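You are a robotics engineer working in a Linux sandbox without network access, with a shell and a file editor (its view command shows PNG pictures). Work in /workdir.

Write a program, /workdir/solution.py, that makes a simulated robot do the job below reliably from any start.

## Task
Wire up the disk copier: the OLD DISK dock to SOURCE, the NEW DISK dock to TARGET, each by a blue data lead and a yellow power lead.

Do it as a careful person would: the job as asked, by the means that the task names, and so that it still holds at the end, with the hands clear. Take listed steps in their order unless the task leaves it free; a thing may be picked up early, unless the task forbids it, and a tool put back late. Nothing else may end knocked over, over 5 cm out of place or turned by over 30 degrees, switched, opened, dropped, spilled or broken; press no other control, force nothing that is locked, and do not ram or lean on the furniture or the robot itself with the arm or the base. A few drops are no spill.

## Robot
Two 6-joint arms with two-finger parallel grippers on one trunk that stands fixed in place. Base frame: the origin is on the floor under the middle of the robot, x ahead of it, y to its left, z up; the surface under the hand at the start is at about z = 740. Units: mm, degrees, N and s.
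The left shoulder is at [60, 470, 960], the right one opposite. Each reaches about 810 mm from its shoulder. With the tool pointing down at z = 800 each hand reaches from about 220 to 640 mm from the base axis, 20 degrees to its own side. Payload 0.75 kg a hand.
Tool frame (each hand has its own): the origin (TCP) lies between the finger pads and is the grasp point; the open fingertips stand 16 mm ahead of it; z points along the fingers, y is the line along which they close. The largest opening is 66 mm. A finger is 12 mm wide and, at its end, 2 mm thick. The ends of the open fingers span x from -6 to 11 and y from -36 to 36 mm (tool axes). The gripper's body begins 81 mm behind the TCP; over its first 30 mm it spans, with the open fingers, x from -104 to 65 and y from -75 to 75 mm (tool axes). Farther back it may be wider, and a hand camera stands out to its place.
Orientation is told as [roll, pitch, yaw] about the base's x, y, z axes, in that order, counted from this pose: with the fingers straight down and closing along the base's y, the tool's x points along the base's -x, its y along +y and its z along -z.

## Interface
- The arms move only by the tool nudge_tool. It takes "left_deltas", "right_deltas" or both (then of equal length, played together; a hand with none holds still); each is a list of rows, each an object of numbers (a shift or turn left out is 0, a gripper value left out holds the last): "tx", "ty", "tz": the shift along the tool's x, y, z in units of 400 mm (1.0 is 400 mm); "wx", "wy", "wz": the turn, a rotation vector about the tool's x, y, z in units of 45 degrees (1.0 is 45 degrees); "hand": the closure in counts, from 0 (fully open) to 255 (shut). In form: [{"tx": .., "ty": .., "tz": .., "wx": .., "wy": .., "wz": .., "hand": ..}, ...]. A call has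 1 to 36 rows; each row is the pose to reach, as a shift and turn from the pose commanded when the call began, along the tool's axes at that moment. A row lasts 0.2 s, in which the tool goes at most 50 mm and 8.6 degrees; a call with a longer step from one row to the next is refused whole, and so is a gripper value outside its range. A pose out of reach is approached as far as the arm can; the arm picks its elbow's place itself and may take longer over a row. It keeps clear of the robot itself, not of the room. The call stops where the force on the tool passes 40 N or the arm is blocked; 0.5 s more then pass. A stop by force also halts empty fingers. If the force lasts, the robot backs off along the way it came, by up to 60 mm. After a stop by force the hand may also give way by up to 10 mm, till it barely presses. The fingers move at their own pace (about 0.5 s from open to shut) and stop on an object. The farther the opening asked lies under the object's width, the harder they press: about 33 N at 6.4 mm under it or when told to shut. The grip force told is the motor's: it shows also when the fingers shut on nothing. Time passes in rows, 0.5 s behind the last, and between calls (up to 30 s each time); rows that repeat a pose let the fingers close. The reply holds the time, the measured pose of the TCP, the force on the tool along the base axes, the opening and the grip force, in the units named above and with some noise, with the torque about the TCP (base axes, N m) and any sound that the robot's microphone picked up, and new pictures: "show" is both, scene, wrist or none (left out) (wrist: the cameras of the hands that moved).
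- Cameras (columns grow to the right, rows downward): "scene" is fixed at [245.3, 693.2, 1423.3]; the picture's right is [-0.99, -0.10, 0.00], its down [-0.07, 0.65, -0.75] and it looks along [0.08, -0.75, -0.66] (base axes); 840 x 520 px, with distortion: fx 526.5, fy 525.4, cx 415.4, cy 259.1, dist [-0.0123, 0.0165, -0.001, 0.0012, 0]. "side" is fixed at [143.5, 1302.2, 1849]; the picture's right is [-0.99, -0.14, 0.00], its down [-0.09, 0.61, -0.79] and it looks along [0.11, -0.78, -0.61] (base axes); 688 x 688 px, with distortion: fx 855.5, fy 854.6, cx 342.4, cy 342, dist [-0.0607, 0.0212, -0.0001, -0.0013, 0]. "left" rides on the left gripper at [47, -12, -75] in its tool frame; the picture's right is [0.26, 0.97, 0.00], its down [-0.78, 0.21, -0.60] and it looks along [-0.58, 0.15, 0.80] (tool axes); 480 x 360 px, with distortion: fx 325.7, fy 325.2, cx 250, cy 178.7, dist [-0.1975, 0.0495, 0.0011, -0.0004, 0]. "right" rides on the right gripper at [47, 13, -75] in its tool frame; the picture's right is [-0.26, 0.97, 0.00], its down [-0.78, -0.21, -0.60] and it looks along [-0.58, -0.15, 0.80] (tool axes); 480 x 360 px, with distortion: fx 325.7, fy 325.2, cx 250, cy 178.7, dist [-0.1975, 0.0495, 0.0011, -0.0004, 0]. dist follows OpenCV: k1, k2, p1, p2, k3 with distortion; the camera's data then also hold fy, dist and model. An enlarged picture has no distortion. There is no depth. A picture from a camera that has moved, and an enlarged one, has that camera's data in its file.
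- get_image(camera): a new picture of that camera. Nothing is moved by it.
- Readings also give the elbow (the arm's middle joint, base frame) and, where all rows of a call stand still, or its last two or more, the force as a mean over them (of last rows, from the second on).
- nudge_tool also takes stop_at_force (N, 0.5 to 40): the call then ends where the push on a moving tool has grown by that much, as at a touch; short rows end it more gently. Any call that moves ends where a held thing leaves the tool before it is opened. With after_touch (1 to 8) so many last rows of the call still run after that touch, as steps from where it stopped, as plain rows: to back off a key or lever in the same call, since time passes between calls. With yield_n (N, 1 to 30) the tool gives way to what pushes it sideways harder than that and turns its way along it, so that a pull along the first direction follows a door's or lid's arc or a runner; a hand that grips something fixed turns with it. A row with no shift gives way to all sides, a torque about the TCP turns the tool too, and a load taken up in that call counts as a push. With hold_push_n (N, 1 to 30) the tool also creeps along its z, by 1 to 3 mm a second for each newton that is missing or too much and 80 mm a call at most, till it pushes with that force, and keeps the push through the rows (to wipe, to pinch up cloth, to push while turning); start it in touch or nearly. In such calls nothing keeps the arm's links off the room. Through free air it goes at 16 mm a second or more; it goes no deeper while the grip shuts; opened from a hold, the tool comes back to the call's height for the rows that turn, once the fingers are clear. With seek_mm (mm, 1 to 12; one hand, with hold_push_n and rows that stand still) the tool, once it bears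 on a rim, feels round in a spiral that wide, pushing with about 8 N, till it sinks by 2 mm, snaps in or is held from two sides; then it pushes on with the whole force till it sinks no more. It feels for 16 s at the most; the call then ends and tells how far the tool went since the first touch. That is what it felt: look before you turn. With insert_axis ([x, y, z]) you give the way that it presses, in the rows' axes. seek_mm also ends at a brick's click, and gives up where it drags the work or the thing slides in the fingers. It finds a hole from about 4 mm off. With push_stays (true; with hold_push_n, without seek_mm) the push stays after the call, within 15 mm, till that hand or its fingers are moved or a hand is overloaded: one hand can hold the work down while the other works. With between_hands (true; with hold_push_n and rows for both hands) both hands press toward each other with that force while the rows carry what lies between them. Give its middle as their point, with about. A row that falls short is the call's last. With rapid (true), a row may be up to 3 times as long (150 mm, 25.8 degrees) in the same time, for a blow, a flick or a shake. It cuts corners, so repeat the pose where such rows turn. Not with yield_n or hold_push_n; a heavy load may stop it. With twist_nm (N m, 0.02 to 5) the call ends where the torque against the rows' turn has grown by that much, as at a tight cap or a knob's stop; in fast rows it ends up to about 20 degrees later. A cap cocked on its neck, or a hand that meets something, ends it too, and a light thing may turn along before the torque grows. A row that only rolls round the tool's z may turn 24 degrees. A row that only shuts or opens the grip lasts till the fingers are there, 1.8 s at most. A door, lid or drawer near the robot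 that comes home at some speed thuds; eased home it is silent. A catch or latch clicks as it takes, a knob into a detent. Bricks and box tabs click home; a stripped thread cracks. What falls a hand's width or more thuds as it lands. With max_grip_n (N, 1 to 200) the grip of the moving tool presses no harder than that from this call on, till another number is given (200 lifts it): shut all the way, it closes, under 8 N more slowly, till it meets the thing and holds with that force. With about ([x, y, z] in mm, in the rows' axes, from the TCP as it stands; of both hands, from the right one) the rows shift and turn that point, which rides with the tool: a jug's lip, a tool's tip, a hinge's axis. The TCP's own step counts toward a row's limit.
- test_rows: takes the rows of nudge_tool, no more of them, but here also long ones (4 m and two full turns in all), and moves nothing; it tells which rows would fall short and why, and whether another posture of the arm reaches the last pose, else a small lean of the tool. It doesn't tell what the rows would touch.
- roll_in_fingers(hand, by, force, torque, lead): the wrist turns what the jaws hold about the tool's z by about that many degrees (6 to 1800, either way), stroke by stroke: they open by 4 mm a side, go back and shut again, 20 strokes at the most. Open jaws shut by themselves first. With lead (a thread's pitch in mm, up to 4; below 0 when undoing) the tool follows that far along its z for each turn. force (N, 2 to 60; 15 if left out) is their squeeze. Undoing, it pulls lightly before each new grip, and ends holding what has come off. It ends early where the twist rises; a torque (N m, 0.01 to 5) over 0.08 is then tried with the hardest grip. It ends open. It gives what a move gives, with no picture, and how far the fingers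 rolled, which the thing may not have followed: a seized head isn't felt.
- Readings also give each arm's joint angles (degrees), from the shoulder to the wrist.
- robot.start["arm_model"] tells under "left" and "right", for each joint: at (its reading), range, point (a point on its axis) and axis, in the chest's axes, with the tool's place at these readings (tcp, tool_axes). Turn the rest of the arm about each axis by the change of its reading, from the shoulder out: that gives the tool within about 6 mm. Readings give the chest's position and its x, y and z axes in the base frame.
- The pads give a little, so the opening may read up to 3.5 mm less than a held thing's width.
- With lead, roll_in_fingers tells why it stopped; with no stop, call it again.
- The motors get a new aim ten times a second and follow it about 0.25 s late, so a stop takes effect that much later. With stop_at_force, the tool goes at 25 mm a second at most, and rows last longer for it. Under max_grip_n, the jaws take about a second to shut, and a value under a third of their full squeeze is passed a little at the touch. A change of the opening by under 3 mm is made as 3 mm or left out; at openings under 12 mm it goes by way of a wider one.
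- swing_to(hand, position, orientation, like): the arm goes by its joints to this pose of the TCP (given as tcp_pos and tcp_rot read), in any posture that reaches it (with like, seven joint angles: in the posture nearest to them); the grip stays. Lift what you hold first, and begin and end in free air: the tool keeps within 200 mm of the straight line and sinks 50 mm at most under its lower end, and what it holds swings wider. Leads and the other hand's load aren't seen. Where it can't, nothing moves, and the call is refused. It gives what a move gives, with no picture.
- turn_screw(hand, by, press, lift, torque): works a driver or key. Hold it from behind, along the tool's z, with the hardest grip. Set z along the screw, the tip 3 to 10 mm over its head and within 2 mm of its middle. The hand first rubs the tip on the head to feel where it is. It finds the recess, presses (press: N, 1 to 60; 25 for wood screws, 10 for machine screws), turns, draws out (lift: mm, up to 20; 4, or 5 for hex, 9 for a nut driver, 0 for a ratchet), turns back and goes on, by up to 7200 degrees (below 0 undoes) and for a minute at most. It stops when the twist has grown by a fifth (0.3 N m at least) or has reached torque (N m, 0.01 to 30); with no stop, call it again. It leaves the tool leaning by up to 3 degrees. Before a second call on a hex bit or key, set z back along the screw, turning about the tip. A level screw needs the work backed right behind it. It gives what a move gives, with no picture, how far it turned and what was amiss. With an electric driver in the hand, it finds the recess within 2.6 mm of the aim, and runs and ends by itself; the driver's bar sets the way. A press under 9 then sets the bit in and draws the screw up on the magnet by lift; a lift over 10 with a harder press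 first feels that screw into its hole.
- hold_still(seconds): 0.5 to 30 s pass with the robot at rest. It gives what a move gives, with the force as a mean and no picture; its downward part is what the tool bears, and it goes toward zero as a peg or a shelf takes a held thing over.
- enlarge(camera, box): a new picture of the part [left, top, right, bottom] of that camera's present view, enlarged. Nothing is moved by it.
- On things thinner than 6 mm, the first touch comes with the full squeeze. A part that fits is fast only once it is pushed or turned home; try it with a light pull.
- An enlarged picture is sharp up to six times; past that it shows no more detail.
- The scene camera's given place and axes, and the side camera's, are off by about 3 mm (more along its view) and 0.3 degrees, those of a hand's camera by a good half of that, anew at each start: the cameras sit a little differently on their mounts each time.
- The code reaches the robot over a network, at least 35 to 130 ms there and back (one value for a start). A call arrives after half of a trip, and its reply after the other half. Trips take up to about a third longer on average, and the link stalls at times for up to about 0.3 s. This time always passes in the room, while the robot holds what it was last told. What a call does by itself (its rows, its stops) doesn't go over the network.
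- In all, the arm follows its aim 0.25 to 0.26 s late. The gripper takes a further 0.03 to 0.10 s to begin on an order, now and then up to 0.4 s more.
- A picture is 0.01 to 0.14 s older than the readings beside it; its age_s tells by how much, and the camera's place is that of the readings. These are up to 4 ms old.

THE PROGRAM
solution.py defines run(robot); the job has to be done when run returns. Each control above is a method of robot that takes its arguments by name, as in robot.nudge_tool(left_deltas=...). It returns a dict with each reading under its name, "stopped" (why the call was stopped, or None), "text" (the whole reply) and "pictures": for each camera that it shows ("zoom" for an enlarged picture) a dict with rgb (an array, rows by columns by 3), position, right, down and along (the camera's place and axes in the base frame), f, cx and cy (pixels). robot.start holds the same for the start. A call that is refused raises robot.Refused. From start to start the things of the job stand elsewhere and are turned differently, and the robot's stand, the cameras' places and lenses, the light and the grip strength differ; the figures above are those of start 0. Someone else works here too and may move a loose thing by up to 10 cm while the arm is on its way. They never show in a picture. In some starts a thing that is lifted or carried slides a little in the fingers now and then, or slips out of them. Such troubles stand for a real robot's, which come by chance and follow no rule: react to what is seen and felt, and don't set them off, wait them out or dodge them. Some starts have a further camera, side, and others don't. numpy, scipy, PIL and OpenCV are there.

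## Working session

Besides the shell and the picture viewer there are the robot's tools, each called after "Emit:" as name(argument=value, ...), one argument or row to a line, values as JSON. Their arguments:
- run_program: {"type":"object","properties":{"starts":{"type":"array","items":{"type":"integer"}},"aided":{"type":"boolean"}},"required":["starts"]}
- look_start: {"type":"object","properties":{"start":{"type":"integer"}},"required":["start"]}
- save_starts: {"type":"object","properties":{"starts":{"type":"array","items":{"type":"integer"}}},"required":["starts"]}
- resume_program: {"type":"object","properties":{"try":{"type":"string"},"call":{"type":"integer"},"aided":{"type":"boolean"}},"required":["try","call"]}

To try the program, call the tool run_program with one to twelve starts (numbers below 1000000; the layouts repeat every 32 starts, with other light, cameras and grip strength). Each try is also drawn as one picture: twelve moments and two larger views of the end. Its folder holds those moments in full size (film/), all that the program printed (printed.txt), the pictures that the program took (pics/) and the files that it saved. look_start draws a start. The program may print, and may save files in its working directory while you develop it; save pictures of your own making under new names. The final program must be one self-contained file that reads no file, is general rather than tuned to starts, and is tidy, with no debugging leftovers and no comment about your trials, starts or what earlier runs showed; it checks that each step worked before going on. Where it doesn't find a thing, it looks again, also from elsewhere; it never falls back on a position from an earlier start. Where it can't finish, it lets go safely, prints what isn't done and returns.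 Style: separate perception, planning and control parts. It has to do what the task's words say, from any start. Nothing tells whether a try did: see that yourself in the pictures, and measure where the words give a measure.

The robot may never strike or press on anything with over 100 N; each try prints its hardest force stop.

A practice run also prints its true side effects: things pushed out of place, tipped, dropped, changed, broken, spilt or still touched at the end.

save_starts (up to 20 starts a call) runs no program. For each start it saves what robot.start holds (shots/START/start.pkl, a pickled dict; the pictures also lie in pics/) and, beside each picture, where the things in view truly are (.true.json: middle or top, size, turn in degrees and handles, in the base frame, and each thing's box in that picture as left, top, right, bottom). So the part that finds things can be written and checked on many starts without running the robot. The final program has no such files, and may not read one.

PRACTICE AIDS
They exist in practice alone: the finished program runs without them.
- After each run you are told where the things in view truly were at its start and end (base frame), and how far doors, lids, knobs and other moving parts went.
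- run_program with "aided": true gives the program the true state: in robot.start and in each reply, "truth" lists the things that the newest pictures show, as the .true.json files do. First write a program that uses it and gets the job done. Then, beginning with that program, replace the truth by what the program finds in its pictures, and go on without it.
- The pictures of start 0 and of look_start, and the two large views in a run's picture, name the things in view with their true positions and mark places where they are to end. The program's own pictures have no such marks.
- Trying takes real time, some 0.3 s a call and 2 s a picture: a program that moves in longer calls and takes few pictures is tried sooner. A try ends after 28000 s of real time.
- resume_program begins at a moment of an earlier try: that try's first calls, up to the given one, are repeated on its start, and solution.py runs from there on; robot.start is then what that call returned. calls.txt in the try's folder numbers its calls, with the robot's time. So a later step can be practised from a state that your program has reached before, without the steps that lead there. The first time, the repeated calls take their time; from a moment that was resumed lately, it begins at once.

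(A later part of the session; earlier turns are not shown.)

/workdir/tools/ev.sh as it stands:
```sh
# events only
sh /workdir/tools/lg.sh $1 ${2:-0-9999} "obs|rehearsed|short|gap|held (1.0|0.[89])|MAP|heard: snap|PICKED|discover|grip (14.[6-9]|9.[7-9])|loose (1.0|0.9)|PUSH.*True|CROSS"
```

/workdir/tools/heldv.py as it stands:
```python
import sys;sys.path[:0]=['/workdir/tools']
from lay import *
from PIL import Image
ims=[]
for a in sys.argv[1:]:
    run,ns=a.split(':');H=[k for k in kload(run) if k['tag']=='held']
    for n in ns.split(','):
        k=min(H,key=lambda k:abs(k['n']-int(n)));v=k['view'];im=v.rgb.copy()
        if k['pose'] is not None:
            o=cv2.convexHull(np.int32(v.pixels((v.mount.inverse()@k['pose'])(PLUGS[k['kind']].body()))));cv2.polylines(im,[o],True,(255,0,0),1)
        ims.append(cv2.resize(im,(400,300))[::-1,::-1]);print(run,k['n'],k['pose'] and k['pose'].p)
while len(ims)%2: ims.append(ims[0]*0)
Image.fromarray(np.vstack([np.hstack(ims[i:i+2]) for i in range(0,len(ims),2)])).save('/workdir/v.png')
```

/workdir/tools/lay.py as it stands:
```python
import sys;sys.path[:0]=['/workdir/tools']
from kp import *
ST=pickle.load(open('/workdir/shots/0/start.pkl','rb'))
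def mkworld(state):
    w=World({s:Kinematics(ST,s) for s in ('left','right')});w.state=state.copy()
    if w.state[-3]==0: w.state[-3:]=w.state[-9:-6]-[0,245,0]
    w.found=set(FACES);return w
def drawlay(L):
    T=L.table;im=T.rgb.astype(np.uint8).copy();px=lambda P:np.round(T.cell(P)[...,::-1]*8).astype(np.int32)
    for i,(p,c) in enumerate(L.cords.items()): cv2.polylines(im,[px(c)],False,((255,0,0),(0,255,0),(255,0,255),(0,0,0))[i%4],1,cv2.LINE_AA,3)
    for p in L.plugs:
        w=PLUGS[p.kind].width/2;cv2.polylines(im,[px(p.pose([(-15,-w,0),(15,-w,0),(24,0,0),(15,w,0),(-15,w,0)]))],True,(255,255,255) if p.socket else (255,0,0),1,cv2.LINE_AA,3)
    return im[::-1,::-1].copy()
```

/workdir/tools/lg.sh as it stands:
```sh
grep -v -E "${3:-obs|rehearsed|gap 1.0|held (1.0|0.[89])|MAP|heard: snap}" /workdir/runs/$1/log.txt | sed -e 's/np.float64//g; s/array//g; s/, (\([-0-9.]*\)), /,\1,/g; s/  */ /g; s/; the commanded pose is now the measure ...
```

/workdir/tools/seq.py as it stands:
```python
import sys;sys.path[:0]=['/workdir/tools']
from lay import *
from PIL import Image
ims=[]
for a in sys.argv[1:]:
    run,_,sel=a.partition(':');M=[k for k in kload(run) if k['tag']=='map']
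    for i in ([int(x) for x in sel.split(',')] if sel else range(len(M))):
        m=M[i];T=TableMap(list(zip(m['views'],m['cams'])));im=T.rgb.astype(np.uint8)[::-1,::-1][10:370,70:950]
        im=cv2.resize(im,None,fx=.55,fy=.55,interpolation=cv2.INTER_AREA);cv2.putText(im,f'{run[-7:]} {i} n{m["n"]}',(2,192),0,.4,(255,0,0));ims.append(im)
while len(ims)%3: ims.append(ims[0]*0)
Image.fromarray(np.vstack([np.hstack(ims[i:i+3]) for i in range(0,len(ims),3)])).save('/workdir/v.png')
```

Emit:
run_program(
  starts=[52,54,58,60,61,62,68,75,42,44],
)

```text
start 52: the program ran to its end; ended at 615 s after 470 calls; force stops 0; side effects: none; picture: runs/026_start52/film.png
truly, at the start (base frame, mm): blue data lead middle [303.0, 91.0, 744.0]; blue data plug middle [415.0, 137.0, 745.0], turned -96.0 degrees; blue data plug middle [399.0, 19.0, 745.0], turned -98.0 degrees; blue data lead middle [314.0, -57.0, 743.0]; blue data plug middle [429.0, -20.0, 745.0], turned -102.0 degrees; blue data plug middle [404.0, -138.0, 745.0], turned -102.0 degrees; yellow power lead middle [340.0, 198.0, 743.0]; yellow power plug middle [403.0, 302.0, 745.0], turned -62.0 degrees; yellow power plug middle [460.0, 197.0, 745.0], turned -59.0 degrees; yellow power lead middle [347.0, -193.0, 743.0]; yellow power plug middle [467.0, -206.0, 745.0], turned -126.0 degrees; yellow power plug middle [397.0, -303.0, 745.0], turned -126.0 degrees
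truly, at the end (base frame, mm): blue data lead middle [407.0, 139.0, 773.0]; blue data plug middle [494.0, 259.0, 792.0], turned -88.0 degrees; blue data plug middle [494.0, 19.0, 792.0], turned -93.0 degrees; blue data lead middle [408.0, -159.0, 774.0]; blue data plug middle [494.0, -39.0, 792.0], turned -89.0 degrees; blue data plug middle [494.0, -280.0, 792.0], turned -90.0 degrees; yellow power lead middle [395.0, 139.0, 767.0]; yellow power plug middle [495.0, 210.0, 792.0], turned -90.0 degrees; yellow power plug middle [495.0, 70.0, 792.0], turned -90.0 degrees; yellow power lead middle [395.0, -161.0, 767.0]; yellow power plug middle [495.0, -90.0, 792.0], turned -90.0 degrees; yellow power plug middle [495.0, -230.0, 792.0], turned -90.0 degrees; vented base cover middle [210.0, 525.0, 747.0], turned -90.0 degrees; blue screw stand middle [370.0, 560.0, 745.0], turned -90.0 degrees; electric cross screwdriver middle [429.0, 750.0, 899.0], turned -90.0 degrees; way bar (green end pushed in: it drives in; red: o middle [424.0, 750.0, 848.0], slid to 5.0 (shut -5.0, open 5.0)
truly, parts that move: way bar (green end pushed in: it drives in; red: o slides from -5 (shut) to 5 (open) mm: 5 at the start, 5 to 5 on the way, 5 at the end
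All four leads are plugged in.
dS x dO pS pO pT pN dT dN real 981 s

start 54: the program ran to its end; ended at 602 s after 463 calls; force stops 0; side effects: none; picture: runs/026_start54/film.png
truly, at the start (base frame, mm): blue data lead middle [292.0, 92.0, 743.0]; blue data plug middle [397.0, 153.0, 745.0], turned -89.0 degrees; blue data plug middle [398.0, 33.0, 745.0], turned -89.0 degrees; blue data lead middle [326.0, -105.0, 743.0]; blue data plug middle [422.0, -31.0, 745.0], turned -82.0 degrees; blue data plug middle [438.0, -150.0, 745.0], turned -82.0 degrees; yellow power lead middle [302.0, 287.0, 743.0]; yellow power plug middle [422.0, 303.0, 745.0], turned -112.0 degrees; yellow power plug middle [377.0, 191.0, 745.0], turned -112.0 degrees; yellow power lead middle [304.0, -289.0, 743.0]; yellow power plug middle [387.0, -200.0, 745.0], turned -73.0 degrees; yellow power plug middle [422.0, -315.0, 745.0], turned -73.0 degrees
truly, at the end (base frame, mm): blue data lead middle [408.0, 139.0, 775.0]; blue data plug middle [494.0, 260.0, 792.0], turned -89.0 degrees; blue data plug middle [494.0, 18.0, 793.0], turned -90.0 degrees; blue data lead middle [408.0, -159.0, 773.0]; blue data plug middle [494.0, -38.0, 792.0], turned -89.0 degrees; blue data plug middle [494.0, -280.0, 792.0], turned -90.0 degrees; yellow power lead middle [395.0, 141.0, 767.0]; yellow power plug middle [495.0, 210.0, 792.0], turned -90.0 degrees; yellow power plug middle [495.0, 70.0, 792.0], turned -90.0 degrees; yellow power lead middle [395.0, -160.0, 767.0]; yellow power plug middle [495.0, -90.0, 792.0], turned -90.0 degrees; yellow power plug middle [495.0, -230.0, 792.0], turned -90.0 degrees; vented base cover middle [210.0, 525.0, 747.0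], turned -90.0 degrees; blue screw stand middle [370.0, 560.0, 745.0], turned -90.0 degrees; electric cross screwdriver middle [429.0, 750.0, 899.0], turned -90.0 degrees; way bar (green end pushed in: it drives in; red: o middle [424.0, 750.0, 848.0], slid to 5.0 (shut -5.0, open 5.0)
truly, parts that move: way bar (green end pushed in: it drives in; red: o slides from -5 (shut) to 5 (open) mm: 5 at the start, 5 to 5 on the way, 5 at the end
All four leads are plugged in.
pS pO dO dS x pT pN dT dN real 1013 s

start 58: the program ran to its end; ended at 760 s after 528 calls; force stops 1, the hardest at 40 N; side effects: none; picture: runs/026_start58/film.png
truly, at the start (base frame, mm): blue data lead middle [306.0, 56.0, 743.0]; blue data plug middle [405.0, 125.0, 745.0], turned -85.0 degrees; blue data plug middle [416.0, 6.0, 745.0], turned -85.0 degrees; blue data lead middle [327.0, -106.0, 743.0]; blue data plug middle [424.0, -35.0, 745.0], turned -84.0 degrees; blue data plug middle [437.0, -155.0, 745.0], turned -84.0 degrees; yellow power lead middle [305.0, 249.0, 743.0]; yellow power plug middle [422.0, 280.0, 745.0], turned -105.0 degrees; yellow power plug middle [392.0, 164.0, 745.0], turned -105.0 degrees; yellow power lead middle [354.0, -310.0, 743.0]; yellow power plug middle [463.0, -258.0, 745.0], turned -94.0 degrees; yellow power plug middle [454.0, -378.0, 745.0], turned -94.0 degrees
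truly, at the end (base frame, mm): blue data lead middle [407.0, 141.0, 774.0]; blue data plug middle [494.0, 260.0, 792.0], turned -90.0 degrees; blue data plug middle [494.0, 19.0, 792.0], turned -93.0 degrees; blue data lead middle [406.0, -152.0, 775.0]; blue data plug middle [494.0, -39.0, 792.0], turned -88.0 degrees; blue data plug middle [494.0, -279.0, 792.0], turned -94.0 degrees; yellow power lead middle [395.0, 140.0, 767.0]; yellow power plug middle [495.0, 210.0, 792.0], turned -90.0 degrees; yellow power plug middle [495.0, 70.0, 792.0], turned -90.0 degrees; yellow power lead middle [395.0, -153.0, 773.0]; yellow power plug middle [495.0, -90.0, 792.0], turned -90.0 degrees; yellow power plug middle [495.0, -230.0, 792.0], turned -90.0 degrees; electric cross screwdriver middle [429.0, 750.0, 899.0], turned -90.0 degrees; tool block middle [430.0, 750.0, 775.0], turned -90.0 degrees
All four leads are plugged in.
pS pO dS dO dT dN pm pN pdrag pm pT real 1163 s

start 60: the program ran to its end; ended at 695 s after 498 calls; force stops 0; side effects: none; picture: runs/026_start60/film.png
truly, at the start (base frame, mm): blue data lead middle [274.0, 14.0, 743.0]; blue data plug middle [382.0, 69.0, 745.0], turned -92.0 degrees; blue data plug middle [376.0, -51.0, 745.0], turned -92.0 degrees; blue data lead middle [353.0, -115.0, 746.0]; blue data plug middle [454.0, -45.0, 745.0], turned -87.0 degrees; blue data plug middle [459.0, -165.0, 745.0], turned -87.0 degrees; yellow power lead middle [297.0, 226.0, 743.0]; yellow power plug middle [392.0, 300.0, 745.0], turned -82.0 degrees; yellow power plug middle [409.0, 182.0, 745.0], turned -82.0 degrees; yellow power lead middle [298.0, -146.0, 743.0]; yellow power plug middle [417.0, -126.0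, 745.0], turned -111.0 degrees; yellow power plug middle [375.0, -239.0, 745.0], turned -111.0 degrees
truly, at the end (base frame, mm): blue data lead middle [408.0, 140.0, 777.0]; blue data plug middle [494.0, 260.0, 793.0], turned -90.0 degrees; blue data plug middle [494.0, 18.0, 792.0], turned -91.0 degrees; blue data lead middle [409.0, -158.0, 783.0]; blue data plug middle [494.0, -38.0, 792.0], turned -90.0 degrees; blue data plug middle [494.0, -280.0, 792.0], turned -91.0 degrees; yellow power lead middle [395.0, 140.0, 767.0]; yellow power plug middle [495.0, 210.0, 792.0], turned -90.0 degrees; yellow power plug middle [495.0, 70.0, 792.0], turned -90.0 degrees; yellow power lead middle [398.0, -168.0, 762.0]; yellow power plug middle [495.0, -90.0, 792.0], turned -90.0 degrees; yellow power plug middle [495.0, -230.0, 792.0], turned -89.0 degrees; electric cross screwdriver middle [429.0, 750.0, 899.0], turned -90.0 degrees; way bar (green end pushed in: it drives in; red: o middle [424.0, 750.0, 848.0], slid to 5.0 (shut -5.0, open 5.0); electric cross screwdriver shaft middle [430.0, 750.0, 795.0], turned to 0.0 degrees (shut 0.0, open 360.0); tool block middle [430.0, 750.0, 775.0], turned -90.0 degrees
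truly, parts that move: way bar (green end pushed in: it drives in; red: o slides from -5 (shut) to 5 (open) mm: 5 at the start, 5 to 5 on the way, 5 at the end; electric cross screwdriver shaft turns from 0 (shut) to 360 (open) degrees: 0 at the start, 0 to 0 on the way, 0 at the end
All four leads are plugged in.
pS pO pT pN dS ddrag dO dN dT real 1082 s

start 61: the program ran to its end; ended at 674 s after 497 calls; force stops 0; side effects: none; picture: runs/026_start61/film.png
truly, at the start (base frame, mm): blue data lead middle [322.0, 15.0, 743.0]; blue data plug middle [405.0, 103.0, 745.0], turned -73.0 degrees; blue data plug middle [440.0, -11.0, 745.0], turned -73.0 degrees; blue data lead middle [292.0, 85.0, 744.0]; blue data plug middle [386.0, 162.0, 745.0], turned -80.0 degrees; blue data plug middle [406.0, 43.0, 745.0], turned -80.0 degrees; yellow power lead middle [330.0, 343.0, 743.0]; yellow power plug middle [447.0, 372.0, 745.0], turned -106.0 degrees; yellow power plug middle [414.0, 257.0, 745.0], turned -106.0 degrees; yellow power lead middle [324.0, -204.0, 743.0]; yellow power plug middle [428.0, -141.0, 745.0], turned -89.0 degrees; yellow power plug middle [431.0, -261.0, 745.0], turned -89.0 degrees
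truly, at the end (base frame, mm): blue data lead middle [408.0, -61.0, 773.0]; blue data plug middle [494.0, 61.0, 792.0], turned -87.0 degrees; blue data plug middle [494.0, -180.0, 792.0], turned -90.0 degrees; blue data lead middle [408.0, 239.0, 776.0]; blue data plug middle [495.0, 360.0, 792.0], turned -90.0 degrees; blue data plug middle [494.0, 118.0, 792.0], turned -91.0 degrees; yellow power lead middle [395.0, 240.0, 767.0]; yellow power plug middle [495.0, 310.0, 792.0], turned -90.0 degrees; yellow power plug middle [495.0, 170.0, 792.0], turned -90.0 degrees; yellow power lead middle [395.0, -61.0, 767.0]; yellow power plug middle [494.0, 10.0, 792.0], turned -90.0 degrees; yellow power plug middle [494.0, -130.0, 792.0], turned -90.0 degrees; vented base cover middle [210.0, 625.0, 747.0], turned -90.0 degrees; blue screw stand middle [370.0, 660.0, 745.0], turned -90.0 degrees
All four leads are plugged in.
pS pO dS ddrag dO pT pN dT dN real 1062 s

start 62: the program ran to its end; ended at 651 s after 500 calls; force stops 0; side effects: none; picture: runs/026_start62/film.png
truly, at the start (base frame, mm): blue data lead middle [332.0, -80.0, 743.0]; blue data plug middle [401.0, 19.0, 745.0], turned -65.0 degrees; blue data plug middle [452.0, -89.0, 745.0], turned -65.0 degrees; blue data lead middle [353.0, -77.0, 744.0]; blue data plug middle [465.0, -32.0, 745.0], turned -98.0 degrees; blue data plug middle [448.0, -155.0, 745.0], turned -101.0 degrees; yellow power lead middle [321.0, 189.0, 743.0]; yellow power plug middle [442.0, 180.0, 745.0], turned -124.0 degrees; yellow power plug middle [375.0, 81.0, 745.0], turned -124.0 degrees; yellow power lead middle [255.0, -160.0, 742.0]; yellow power plug middle [351.0, -86.0, 746.0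], turned -83.0 degrees; yellow power plug middle [367.0, -207.0, 745.0], turned -83.0 degrees
truly, at the end (base frame, mm): blue data lead middle [409.0, 139.0, 771.0]; blue data plug middle [494.0, 260.0, 792.0], turned -90.0 degrees; blue data plug middle [494.0, 18.0, 792.0], turned -90.0 degrees; blue data lead middle [408.0, -159.0, 774.0]; blue data plug middle [494.0, -38.0, 792.0], turned -90.0 degrees; blue data plug middle [494.0, -280.0, 792.0], turned -90.0 degrees; yellow power lead middle [395.0, 140.0, 767.0]; yellow power plug middle [495.0, 210.0, 792.0], turned -90.0 degrees; yellow power plug middle [495.0, 70.0, 792.0], turned -90.0 degrees; yellow power lead middle [395.0, -161.0, 767.0]; yellow power plug middle [495.0, -90.0, 792.0], turned -90.0 degrees; yellow power plug middle [495.0, -230.0, 792.0], turned -90.0 degrees; vented base cover middle [210.0, 525.0, 747.0], turned -90.0 degrees; blue screw stand middle [370.0, 560.0, 745.0], turned -90.0 degrees; electric cross screwdriver middle [429.0, 750.0, 899.0], turned -90.0 degrees; tool block middle [430.0, 750.0, 775.0], turned -90.0 degrees
All four leads are plugged in.
pS pO pT pN dT dN dm dO x dS real 1022 s

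start 68: the program ran to its end; ended at 2171 s after 1396 calls; force stops 4, the hardest at 53 N; side effects: none; picture: runs/026_start68/film.png
truly, at the start (base frame, mm): blue data lead middle [342.0, -59.0, 743.0]; blue data plug middle [421.0, 33.0, 745.0], turned -70.0 degrees; blue data plug middle [461.0, -79.0, 745.0], turned -70.0 degrees; blue data lead middle [317.0, 91.0, 745.0]; blue data plug middle [433.0, 90.0, 745.0], turned -124.0 degrees; blue data plug middle [379.0, -18.0, 745.0], turned -120.0 degrees; yellow power lead middle [336.0, 160.0, 743.0]; yellow power plug middle [399.0, 263.0, 745.0], turned -61.0 degrees; yellow power plug middle [458.0, 158.0, 745.0], turned -61.0 degrees; yellow power lead middle [283.0, -175.0, 743.0]; yellow power plug middle [375.0, -96.0, 746.0], turned -79.0 degrees; yellow power plug middle [397.0, -214.0, 745.0], turned -79.0 degrees
truly, at the end (base frame, mm): blue data lead middle [451.0, -182.0, 784.0]; blue data plug middle [494.0, -39.0, 791.0], turned -87.0 degrees; blue data plug middle [494.0, -280.0, 793.0], turned 90.0 degrees; blue data lead middle [407.0, 139.0, 774.0]; blue data plug middle [494.0, 259.0, 792.0], turned -88.0 degrees; blue data plug middle [494.0, 19.0, 792.0], turned -92.0 degrees; yellow power lead middle [396.0, 140.0, 767.0]; yellow power plug middle [495.0, 210.0, 792.0], turned -90.0 degrees; yellow power plug middle [495.0, 70.0, 792.0], turned -90.0 degrees; yellow power lead middle [394.0, -161.0, 767.0]; yellow power plug middle [494.0, -90.0, 792.0], turned -90.0 degrees; yellow power plug middle [494.0, -230.0, 791.0], turned -90.0 degrees; vented base cover middle [210.0, 525.0, 747.0], turned -90.0 degrees; blue screw stand middle [370.0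, 560.0, 745.0], turned -90.0 degrees
truly, parts that move: way bar (green end pushed in: it drives in; red: o slides from -5 (shut) to 5 (open) mm: 5 at the start, 5 to 5 on the way, 5 at the end
Trying again: the plug sits askew in the fingers
Trying again: stopped in row 8 (right hand): the force on the tool passed its limit at 40 N (the readings are from after the stop); the commanded pose is now the measured one
Trying again: held like this, the plug can't go in
Trying again: held like this, the plug can't go in
Trying again: the hand is held back
Trying again: something is in the fingers' way
Trying again: the plug isn't where it was
Trying again: the hand is held back
Trying again: the plug sits askew in the fingers
Trying again: the fingers didn't shut on the cord
Trying again: the fingers didn't shut on the cord
Trying again: the fingers didn't shut on the cord
Trying again: the plug sits askew in the fingers
Trying again: the fingers didn't shut on the plug
Trying again: the plug sits askew in the fingers
Trying again: stopped in row 7 (right hand): the force on the tool passed its limit at 53 N (the readings are from after the stop); the commanded pose is now the measured one
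Looking again: stopped in row 3 (right hand): the force on the tool passed its limit at 46 N (the readings are from after the stop); the commanded pose is now the measured one
Trying again: something is in the fingers' way
Trying again: something is in the fingers' way
Trying again: the plug sits askew in the fingers
All four leads are plugged in.
dS dO pS pO pN pT pm pT dm dT dm dN dN dm dN ddrag ddrag dm ddrag ddrag dm dN dN ddrag dm dN dN real 3075 s

start 75: the program ran to its end; ended at 662 s after 492 calls; force stops 0; side effects: none; picture: runs/026_start75/film.png
truly, at the start (base frame, mm): blue data lead middle [295.0, 120.0, 743.0]; blue data plug middle [414.0, 138.0, 745.0], turned -111.0 degrees; blue data plug middle [371.0, 26.0, 745.0], turned -111.0 degrees; blue data lead middle [307.0, -83.0, 743.0]; blue data plug middle [409.0, -20.0, 745.0], turned -88.0 degrees; blue data plug middle [413.0, -140.0, 745.0], turned -88.0 degrees; yellow power lead middle [354.0, 198.0, 743.0]; yellow power plug middle [417.0, 261.0, 745.0], turned -56.0 degrees; yellow power plug middle [484.0, 161.0, 745.0], turned -56.0 degrees; yellow power lead middle [296.0, -271.0, 743.0]; yellow power plug middle [397.0, -204.0, 745.0], turned -87.0 degrees; yellow power plug middle [404.0, -324.0, 745.0], turned -87.0 degrees
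truly, at the end (base frame, mm): blue data lead middle [407.0, 140.0, 777.0]; blue data plug middle [494.0, 260.0, 793.0], turned -90.0 degrees; blue data plug middle [494.0, 19.0, 792.0], turned -91.0 degrees; blue data lead middle [408.0, -159.0, 774.0]; blue data plug middle [494.0, -38.0, 792.0], turned -89.0 degrees; blue data plug middle [494.0, -280.0, 792.0], turned -90.0 degrees; yellow power lead middle [407.0, 177.0, 772.0]; yellow power plug middle [495.0, 210.0, 792.0], turned -90.0 degrees; yellow power plug middle [495.0, 70.0, 792.0], turned -90.0 degrees; yellow power lead middle [395.0, -161.0, 767.0]; yellow power plug middle [495.0, -90.0, 792.0], turned -90.0 degrees; yellow power plug middle [495.0, -230.0, 792.0], turned -90.0 degrees; vented base cover middle [210.0, 525.0, 747.0], turned -90.0 degrees; cover screw middle [370.0, 575.0, 752.0], turned -90.0 degrees; blue screw stand middle [370.0, 560.0, 745.0], turned -90.0 degrees; electric cross screwdriver middle [429.0, 750.0, 899.0], turned -90.0 degrees
All four leads are plugged in.
pS pO dS x ddrag dO x pT pN dT x dN real 1052 s

start 42: the program ran to its end; ended at 633 s after 482 calls; force stops 0; side effects: none; picture: runs/026_start42/film.png
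truly, at the start (base frame, mm): blue data lead middle [268.0, -28.0, 744.0]; blue data plug middle [370.0, 37.0, 745.0], turned -87.0 degrees; blue data plug middle [376.0, -83.0, 745.0], turned -87.0 degrees; blue data lead middle [298.0, -100.0, 743.0]; blue data plug middle [406.0, -45.0, 745.0], turned -93.0 degrees; blue data plug middle [400.0, -165.0, 745.0], turned -93.0 degrees; yellow power lead middle [350.0, 298.0, 743.0]; yellow power plug middle [471.0, 297.0, 745.0], turned -120.0 degrees; yellow power plug middle [411.0, 193.0, 745.0], turned -120.0 degrees; yellow power lead middle [336.0, -315.0, 743.0]; yellow power plug middle [429.0, -237.0, 745.0], turned -80.0 degrees; yellow power plug middle [450.0, -355.0, 745.0], turned -80.0 degrees
truly, at the end (base frame, mm): blue data lead middle [407.0, 140.0, 776.0]; blue data plug middle [494.0, 260.0, 793.0], turned -90.0 degrees; blue data plug middle [494.0, 18.0, 792.0], turned -91.0 degrees; blue data lead middle [408.0, -159.0, 774.0]; blue data plug middle [494.0, -38.0, 792.0], turned -89.0 degrees; blue data plug middle [494.0, -280.0, 793.0], turned -90.0 degrees; yellow power lead middle [395.0, 140.0, 767.0]; yellow power plug middle [495.0, 210.0, 792.0], turned -90.0 degrees; yellow power plug middle [495.0, 70.0, 792.0], turned -90.0 degrees; yellow power lead middle [395.0, -161.0, 767.0]; yellow power plug middle [495.0, -230.0, 792.0], turned -90.0 degrees; vented base cover middle [210.0, 525.0, 747.0], turned -90.0 degrees; blue screw stand middle [370.0, 560.0, 745.0], turned -90.0 degrees; electric cross screwdriver middle [429.0, 750.0, 899.0], turned -90.0 degrees; way bar (green end pushed in: it drives in; red: o middle [424.0, 750.0, 848.0], slid to 5.0 (shut -5.0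, open 5.0); tool block middle [430.0, 750.0, 775.0], turned -90.0 degrees
truly, parts that move: way bar (green end pushed in: it drives in; red: o slides from -5 (shut) to 5 (open) mm: 5 at the start, 5 to 5 on the way, 5 at the end
All four leads are plugged in.
pS pO dm dS dO pT pN dT dN real 1016 s

start 44: the program ran to its end; ended at 785 s after 576 calls; force stops 0; side effects: none; picture: runs/026_start44/film.png
truly, at the start (base frame, mm): blue data lead middle [346.0, 63.0, 743.0]; blue data plug middle [434.0, 147.0, 745.0], turned -76.0 degrees; blue data plug middle [463.0, 30.0, 745.0], turned -76.0 degrees; blue data lead middle [322.0, -127.0, 743.0]; blue data plug middle [388.0, -26.0, 745.0], turned -63.0 degrees; blue data plug middle [443.0, -133.0, 745.0], turned -63.0 degrees; yellow power lead middle [321.0, 151.0, 744.0]; yellow power plug middle [418.0, 223.0, 745.0], turned -83.0 degrees; yellow power plug middle [432.0, 104.0, 745.0], turned -83.0 degrees; yellow power lead middle [248.0, -175.0, 743.0]; yellow power plug middle [358.0, -123.0, 746.0], turned -95.0 degrees; yellow power plug middle [349.0, -243.0, 745.0], turned -94.0 degrees
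truly, at the end (base frame, mm): blue data lead middle [405.0, 136.0, 786.0]; blue data plug middle [494.0, 259.0, 792.0], turned -88.0 degrees; blue data plug middle [494.0, 18.0, 792.0], turned -90.0 degrees; blue data lead middle [408.0, -159.0, 773.0]; blue data plug middle [494.0, -38.0, 792.0], turned -89.0 degrees; blue data plug middle [494.0, -280.0, 792.0], turned -90.0 degrees; yellow power lead middle [405.0, 129.0, 774.0]; yellow power plug middle [495.0, 210.0, 792.0], turned -90.0 degrees; yellow power plug middle [495.0, 70.0, 791.0], turned -90.0 degrees; yellow power lead middle [395.0, -160.0, 767.0]; yellow power plug middle [495.0, -90.0, 792.0], turned -90.0 degrees; yellow power plug middle [495.0, -230.0, 792.0], turned -90.0 degrees; electric cross screwdriver middle [429.0, 750.0, 899.0], turned -90.0 degrees; electric cross screwdriver shaft middle [430.0, 750.0, 795.0], turned to 0.0 degrees (shut 0.0, open 360.0); tool block middle [430.0, 750.0, 775.0], turned -90.0 degrees
truly, parts that move: electric cross screwdriver shaft turns from 0 (shut) to 360 (open) degrees: 0 at the start, 0 to 0 on the way, 0 at the end
Trying again: held like this, the plug can't go in
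Trying again: something is in the fingers' way
Trying again: something is in the fingers' way
All four leads are plugged in.
pO pS dO pT pN pN dT dN ddrag dS x real 1245 s
```

```bash
cd /workdir; grep -a -A3 "PUSH right NEW DISK data" runs/026_start68/log.txt | cut -c1-260 | tail -8; grep -a -B3 "PUSH right NEW DISK data" runs/026_start68/log.txt | cut -c1-200 | tail -5;  grep -a "PUSH right TARGET power" runs/026_start42/log.txt | cut -c1-220; grep -a gap runs/026_start42/log.txt | tail -8 | cut -c1-40 | tr '\n' ' '; python3 tools/seq.py 026_start68:0,1,2,3,4,5,6,7,8,9,10,11,12,13,14,15,16,17 
```

```text
1344   PUSH right NEW DISK data True [[2.5, 0.2, 0.3], (4, (3.5), 6), (9, (4.9), 10), (14, (6.0), 16), (18, (9.2), 13), (20, (10.4), 20)] end [10.43 -0.1   0.29] [-19.9  -0.1  -0.3]
1350   obs {'new dock': 73} [ 0.68  8.48  2.25 -1.15 -1.55  3.85]
1351   gap 0.82 data -0.76
1360 MAP right {'data': ([108, 199, 269], [(19, 408), (83, 348)]), 'power': ([57, 216, 220], [(17, 408), (21, 396)])} 119 []
1337   obs {'new dock': 39} [ 0.02  8.87  1.98 -0.98 -1.42  3.96]
1338   held 0.64 [-3.87 -0.04 16.53] [-0.1 21.3  0.3]
1343   ! ['heard: snap']
1344   PUSH right NEW DISK data True [[2.5, 0.2, 0.3], (4, (3.5), 6), (9, (4.9), 10), (14, (6.0), 16), (18, (9.2), 13), (20, (10.4), 20)] end [10.43 -0.1   0.29] [-19.9  -0.1  -0.3]
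294   PUSH right TARGET power True [[2.0, 0.3, 0.1], (4, (3.0), 10), (9, (4.2), 12), (14, (5.6), 19), (18, (6.3), 22), (22, (6.8), 24), (26, (10.4), 21), (20, (10.5), 26)] end [10.52  0.24 -0.23] [-25.9  -3.4  -1.1]
450   gap 1.0 data -0.56 454   gap 0.9 power 0.22 458   gap 0.96 power 0.09 462   gap 0.98 data -0.18 468   gap 1.0 data -0.02 472   gap 0.98 power 0.25 476   gap 0.97 power 0.02 480   gap 1.0 data -0.57 
```

View /workdir/v.png

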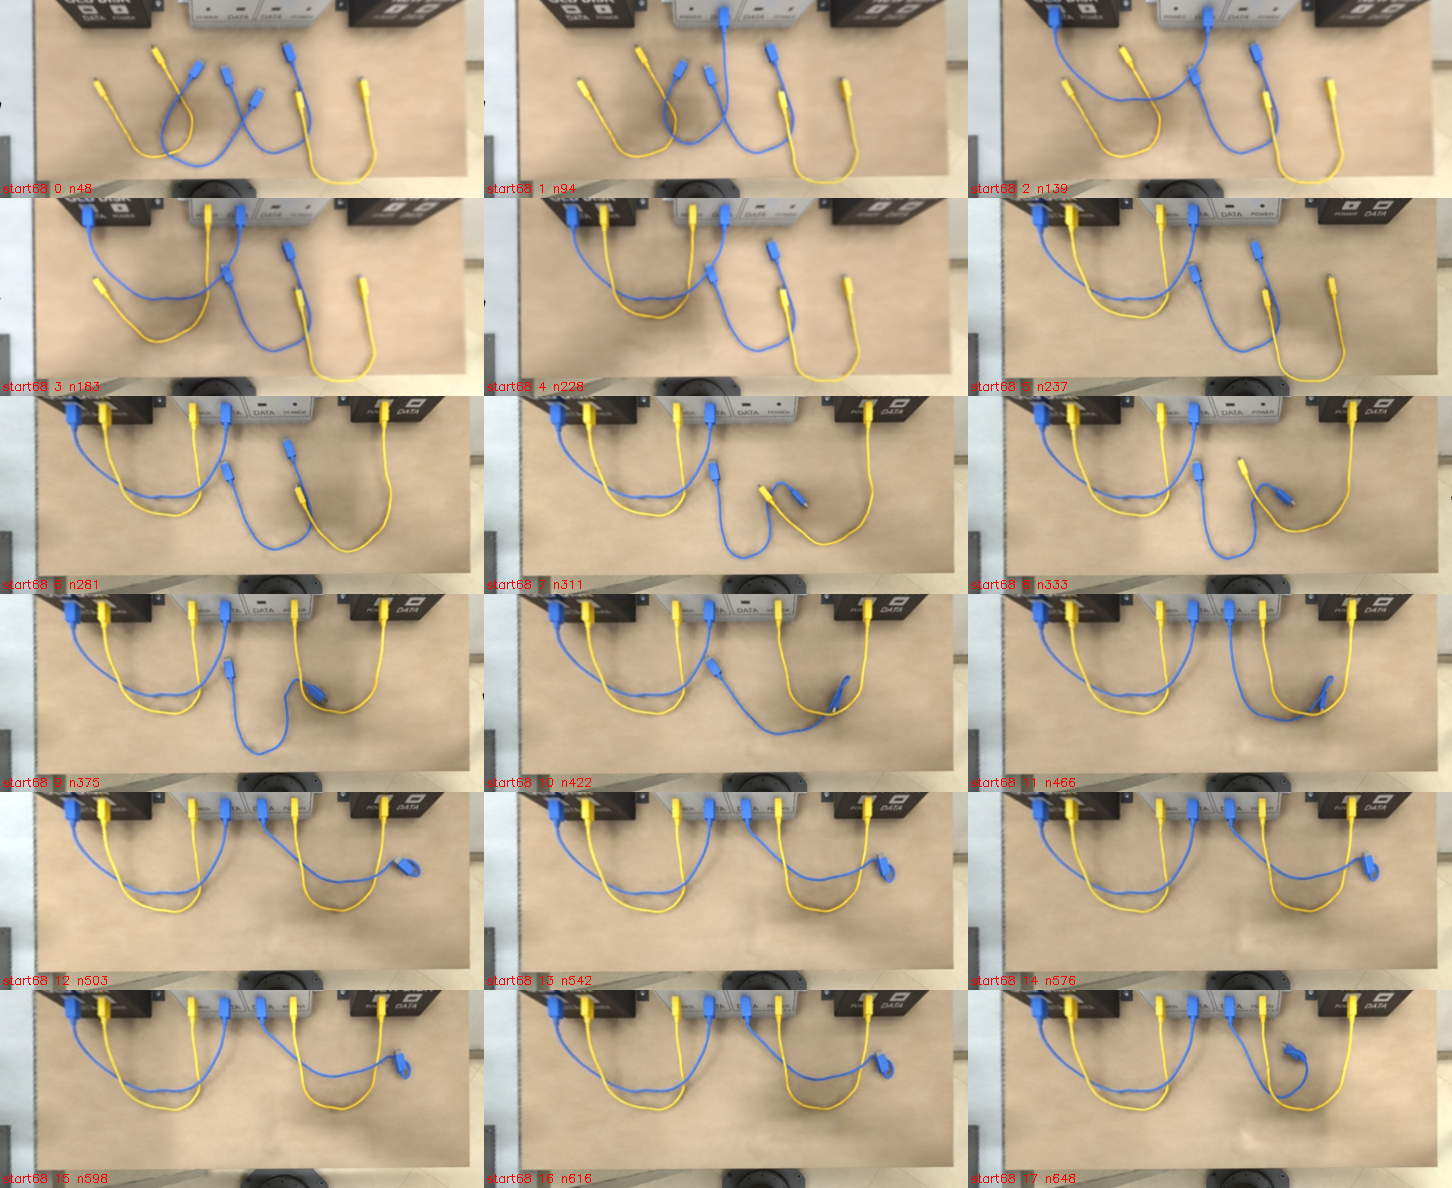

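```bash
cd /workdir && sh tools/lg.sh 026_start68 237-238 "obs" | cut -c1-330; sh tools/lg.sh 026_start68 281-335 "obs|MAP|rehears" | cut -c1-220; sh tools/ev.sh 026_start68 375-650 | cut -c1-190 | grep -v "^[0-9]* ! "; python3 tools/near.py 026_start68:285,315; cp v.png /tmp/a.png; python3 tools/heldv.py 026_start68:293,318 >/dev/null; python3 -c "
from PIL import Image;import numpy as np
a,b=Image.open('/tmp/a.png').convert('RGB'),Image.open('v.png').convert('RGB');a=a.resize((800,a.height*800//a.width));Image.fromarray(np.vstack([np.array(a),np.array(b)])).save('v.png')"
```

```text
237 MAP right {'data': ([36, 193, 195], [(20, 408), (15, 352)]), 'power': ([26, 190, 196], [(16, 408), (10, 352)])} 167 [('d', 463, -75, 20, 1.3), ('d', 420, 35, 20, 1.26), ('p', 397, -212, 10, 1.3), 
237 CROSS [ 307. -107. 742.] lower data [463. -75. 745.]
237 STEP (3.08, 'power', ([ 398., -212., 746.]), 0, 'right', 'NEW DISK', None, '', ([ 2.7, 0. , 13.8]),26.0,29.0, 0.0)
281 STEP (2.57, 'power', ([377., -97., 746.]), 0, 'right', 'TARGET', None, '', ([ 0.5, 0. , 14.9]),26.0,29.0, 2.57)
285 loose 1.0 [ 1.7 0.52 -0.26] [-0.37 -0.27 -2.36]
288 short [ 1.39 -0.17 0.51]
289 grip 10.4 32.6 [-1.6 -2. 1.2]
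290 PICKED (2.57, 'power', ([378., -96., 745.]), 0, 'right', 'TARGET', None, '', ([ 0.5, 0. , 14.9]),26.0,29.0, 2.57)
291 held 0.84 [ 1.71 0.08 14.57] [-0.2 28.5 0. ]
293 held 0.98 [ 1.04 0.27 14.56] [-0.3 29.7 -0.2]
293 SAY Trying again: the plug sits askew in the fingers
311 STEP (2.32, 'power', ([380., -63., 746.]), 0, 'right', 'TARGET', (([427., -48., 746.]), 0), '', ([ 9.7, 0. , 10.8]),20.0,23.0, 1.56)
315 loose 0.96 [1.3 0.88 0.42] [ 3.2 3.1 -2.42]
317 short [-0.41 -0.67 -0.02]
318 grip 9.9 32.8 [-3. -2.8 3.9]
319 PICKED (2.32, 'power', ([381., -62., 746.]), 3, 'right', 'TARGET', (([427., -48., 746.]), 0), '', ([ 9.7, 0. , 10.8]),20.0,23.0, 1.56)
319 UP
333 STEP (0.0, 'power', ([428., -51., 746.]), 0, 'right', 'TARGET', None, '', ([ 2.7, 0. , 13.8]),26.0,29.0, 0.0)
375 STEP (3.18, 'data', ([ 379., -127., 745.]), 0, 'right', 'NEW DISK', (([ 402., -177., 745.]), 0), '', ([ 0.5, 0. , 14.7]),0.0,23.0, 0.8)
379 loose 0.68 None None
383 SEARCH 0.84 [-1.97 0.27 5.45] [51.46 -0.76 -1.21]
388 loose 0.76 None None
392 SEARCH 0.86 [-0.84 1.73 1.67] [ -5.09 -14.68 1.16]
397 loose 0.86 [ 3.51 0.7 -2.51] [-1.24 3.1 0.27]
404 SAY Trying again: stopped in row 8 (right hand): the force on the tool passed its limit at 40 N (the readings are from after the stop)
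422 STEP (2.85, 'data', ([426., 32., 745.]), 0, 'right', 'TARGET', None, '', ([-3.7, 0. , 19.8]),36.0,34.0, 1.35)
432 held 0.7 [-3.43 -0.71 22.18] [-0.1 33.8 -0.5]
443 held 0.79 [-1.93 0.01 19.17] [-0.1 36. -0.7]
466 STEP (1.29, 'data', ([ 368., -194., 745.]), 0, 'right', 'NEW DISK', None, '', ([-2. , 0. , 16.7]),26.0,28.0, 1.29)
470 loose 0.12 None None
474 SEARCH 0.72 [-2.07 -0.08 5.07] [-92.15 -2.72 7.56]
479 loose 0.76 None None
483 SEARCH 0.78 [-0.39 0.19 -0.15] [-0.77 -0.41 0.33]
488 grip 8.8 33.1 [-0.7 -1.9 3.3]
503 STEP (1.61, 'data', ([ 424., -286., 745.]), 0, 'right', 'NEW DISK', None, '', ([-4.7, 0. , 18. ]),26.0,23.0, 1.37)
507 loose 0.73 None None
511 SEARCH 0.93 [-3.69 1. 4.3 ] [-5.11 -7.26 8.02]
518 held 0.77 [-4.76 0.39 17.53] [-0.1 18.7 0.9]
524 SAY Trying again: held like this, the plug can't go in
542 STEP (1.92, 'data', ([ 425., -275., 745.]), 0, 'right', 'NEW DISK', None, '', ([-5.1, 0. , 16.9]),21.0,34.0, 1.45)
546 loose 0.89 [-4.04 0.52 5.71] [ 3.35 -6.07 1.79]
558 SAY Trying again: held like this, the plug can't go in
576 STEP (2.3, 'data', ([ 429., -277., 745.]), 0, 'right', 'NEW DISK', None, '', ([-4.7, 0. , 18. ]),26.0,34.0, 1.98)
580 loose 0.79 None None
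584 SEARCH 0.89 [-5.59 1.17 6.48] [ 8.61 -6.73 3.27]
586 SAY Trying again: the hand is held back
599 STEP (1.59, 'data', ([ 428., -277., 745.]), 0, 'right', 'NEW DISK', (([ 373., -264., 745.]), 9), 'CORD', ([-21.5, -32.2, 9.7]),-0.0,24.4, 0.08)
603 SAY Trying again: something is in the fingers' way
616 STEP (2.37, 'data', ([ 427., -273., 745.]), 0, 'right', 'NEW DISK', None, '', ([ 0.7, 0. , 15.3]),26.0,23.0, 2.06)
624 SEARCH 0.92 [-4.41 2.06 5.66] [ -1.84 -12.12 11.19]
648 STEP (0.3, 'data', ([ 446., -142., 745.]), 0, 'right', 'NEW DISK', None, '', ([ 2.9, 0. , 14.2]),26.0,34.0, 0.23)
```

View /workdir/v.png

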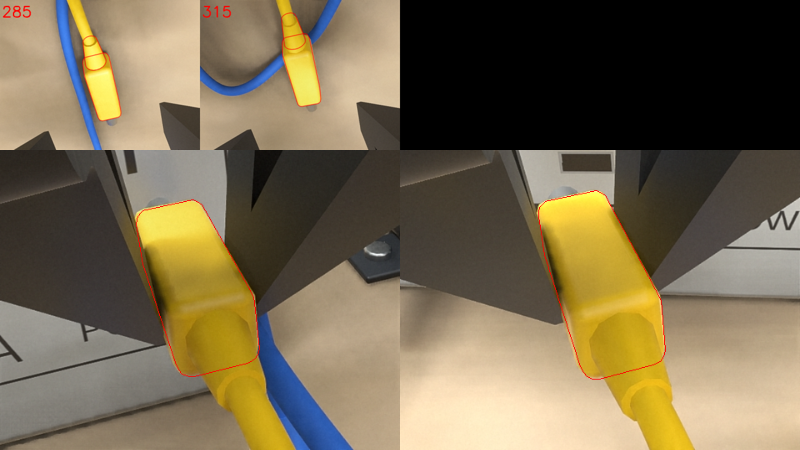

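```bash
cd /workdir; for s in 58 44; do echo "== $s"; sh tools/ev.sh 026_start$s | grep -v "STEP (0\.\|STEP ([1-3]\.[0-9].*None, '', .* 0\.[0-4][0-9]*)$" | cut -c1-200; done; sh tools/lg.sh 026_start58 405-432 "obs|MAP" | cut -c1-160; python3 tools/seq.py 026_start58:5,6,9,10,11,12 026_start44:0,2,3,4,9,10,11,12,13
```

```text
== 58
196 UP
334 STEP (2.8, 'power', ([ 454., -377., 746.]), 0, 'right', 'NEW DISK', (([ 401., -329., 746.]), 0), '', ([ 0.3, 0. , 14.2]),20.0,29.0, 0.0)
402 STEP (3.88, 'power', ([ 467., -249., 746.]), 0, 'right', 'TARGET', (([ 426., -218., 746.]), -37), 'CORD', ([-156. , -57.4, 9.2]),-0.0,24.0, 0.76)
409 grip 2.1 33.2 [ 1.1 -0.1 0.4]
412 DRAGGED (3.88, 'power', ([ 467., -249., 746.]), 0, 'right', 'TARGET', (([ 426., -218., 746.]), -37), 'CORD', ([-156. , -57.4, 9.2]),-0.0,24.0, 0.76)
421 STEP (1.32, 'power', ([ 385., -170., 746.]), 0, 'right', 'TARGET', (([351., -48., 746.]), 0), '', ([11.4, 0. , 14.7]),-10.0,29.0, 0.58)
528 SAY All four leads are plugged in.
== 44
115 held 0.78 [ 3.95 0.25 13.52] [ 0. 26.3 0.2]
146 UP
254 SAY Trying again: held like this, the plug can't go in
406 STEP (4.08, 'data', ([467., 39., 745.]), 0, 'left', 'SOURCE', (([396., 40., 745.]), -1), 'CORD', ([-55.4, 2. , 26.5]),15.0,17.4, 2.4)
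415 STEP (3.83, 'data', ([467., 36., 745.]), 0, 'left', 'SOURCE', (([425., 37., 745.]), -1), 'CORD', ([-72. , 6.3, 9.7]),-0.0,17.4, 2.15)
421 SAY Trying again: something is in the fingers' way
434 STEP (4.41, 'data', ([468., 36., 745.]), 0, 'left', 'SOURCE', None, '', ([-3.7, 0. , 19.8]),36.0,34.0, 4.41)
443 SAY Trying again: something is in the fingers' way
456 STEP (7.18, 'data', ([475., 34., 745.]), 0, 'left', 'SOURCE', (([406., 26., 745.]), 6), 'CORD', ([-39.8, -0. , 22.3]),15.0,24.4, 3.91)
462 grip 2.4 33.0 [ 1.1 -1.8 -0.3]
465 DRAGGED (7.18, 'data', ([475., 34., 745.]), 0, 'left', 'SOURCE', (([406., 26., 745.]), 6), 'CORD', ([-39.8, -0. , 22.3]),15.0,24.4, 3.91)
496 PUSH left SOURCE data False [[0.7, -1.1, -0.1], (4,1.1,11)] end [ 1.07 -0.62 -0.19] [-10.9 6.3 2.1]
576 SAY All four leads are plugged in.
406 rehearsed [-0.88 -0.27 0.13] trim [ 4.34 -2.62 0.46 -0.14 0.06 -0.21] q [ 41. 26. 115. -0. 39. 36.]
408 short [-0.91 -0.09 2.13]
409 grip 2.1 33.2 [ 1.1 -0.1 0.4]
412 DRAGGED (3.88, 'power', ([ 467., -249., 746.]), 0, 'right', 'TARGET', (([ 426., -218., 746.]), -37), 'CORD', ([-156. , -57.4, 9.2]),-0.0,24.0, 0.76)
421 STEP (1.32, 'power', ([ 385., -170., 746.]), 0, 'right', 'TARGET', (([351., -48., 746.]), 0), '', ([11.4, 0. , 14.7]),-10.0,29.0, 0.58)
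425 loose 0.98 [-1.03 0.27 -0.86] [-1.63 -0.01 1.07]
427 rehearsed [1.55 1.14 0.22] trim [ 2.96 -2.93 2.33 -0.05 -0.13 -0.09] q [40. 42. 84. 5. 63. 25.]
428 short [-1.01 1.36 0.21]
429 grip 9.9 33.0 [1.1 0.1 6.1]
430 PICKED (1.32, 'power', ([ 384., -169., 745.]), -2, 'right', 'TARGET', (([351., -48., 746.]), 0), '', ([11.4, 0. , 14.7]),-10.0,29.0, 0.58)
```

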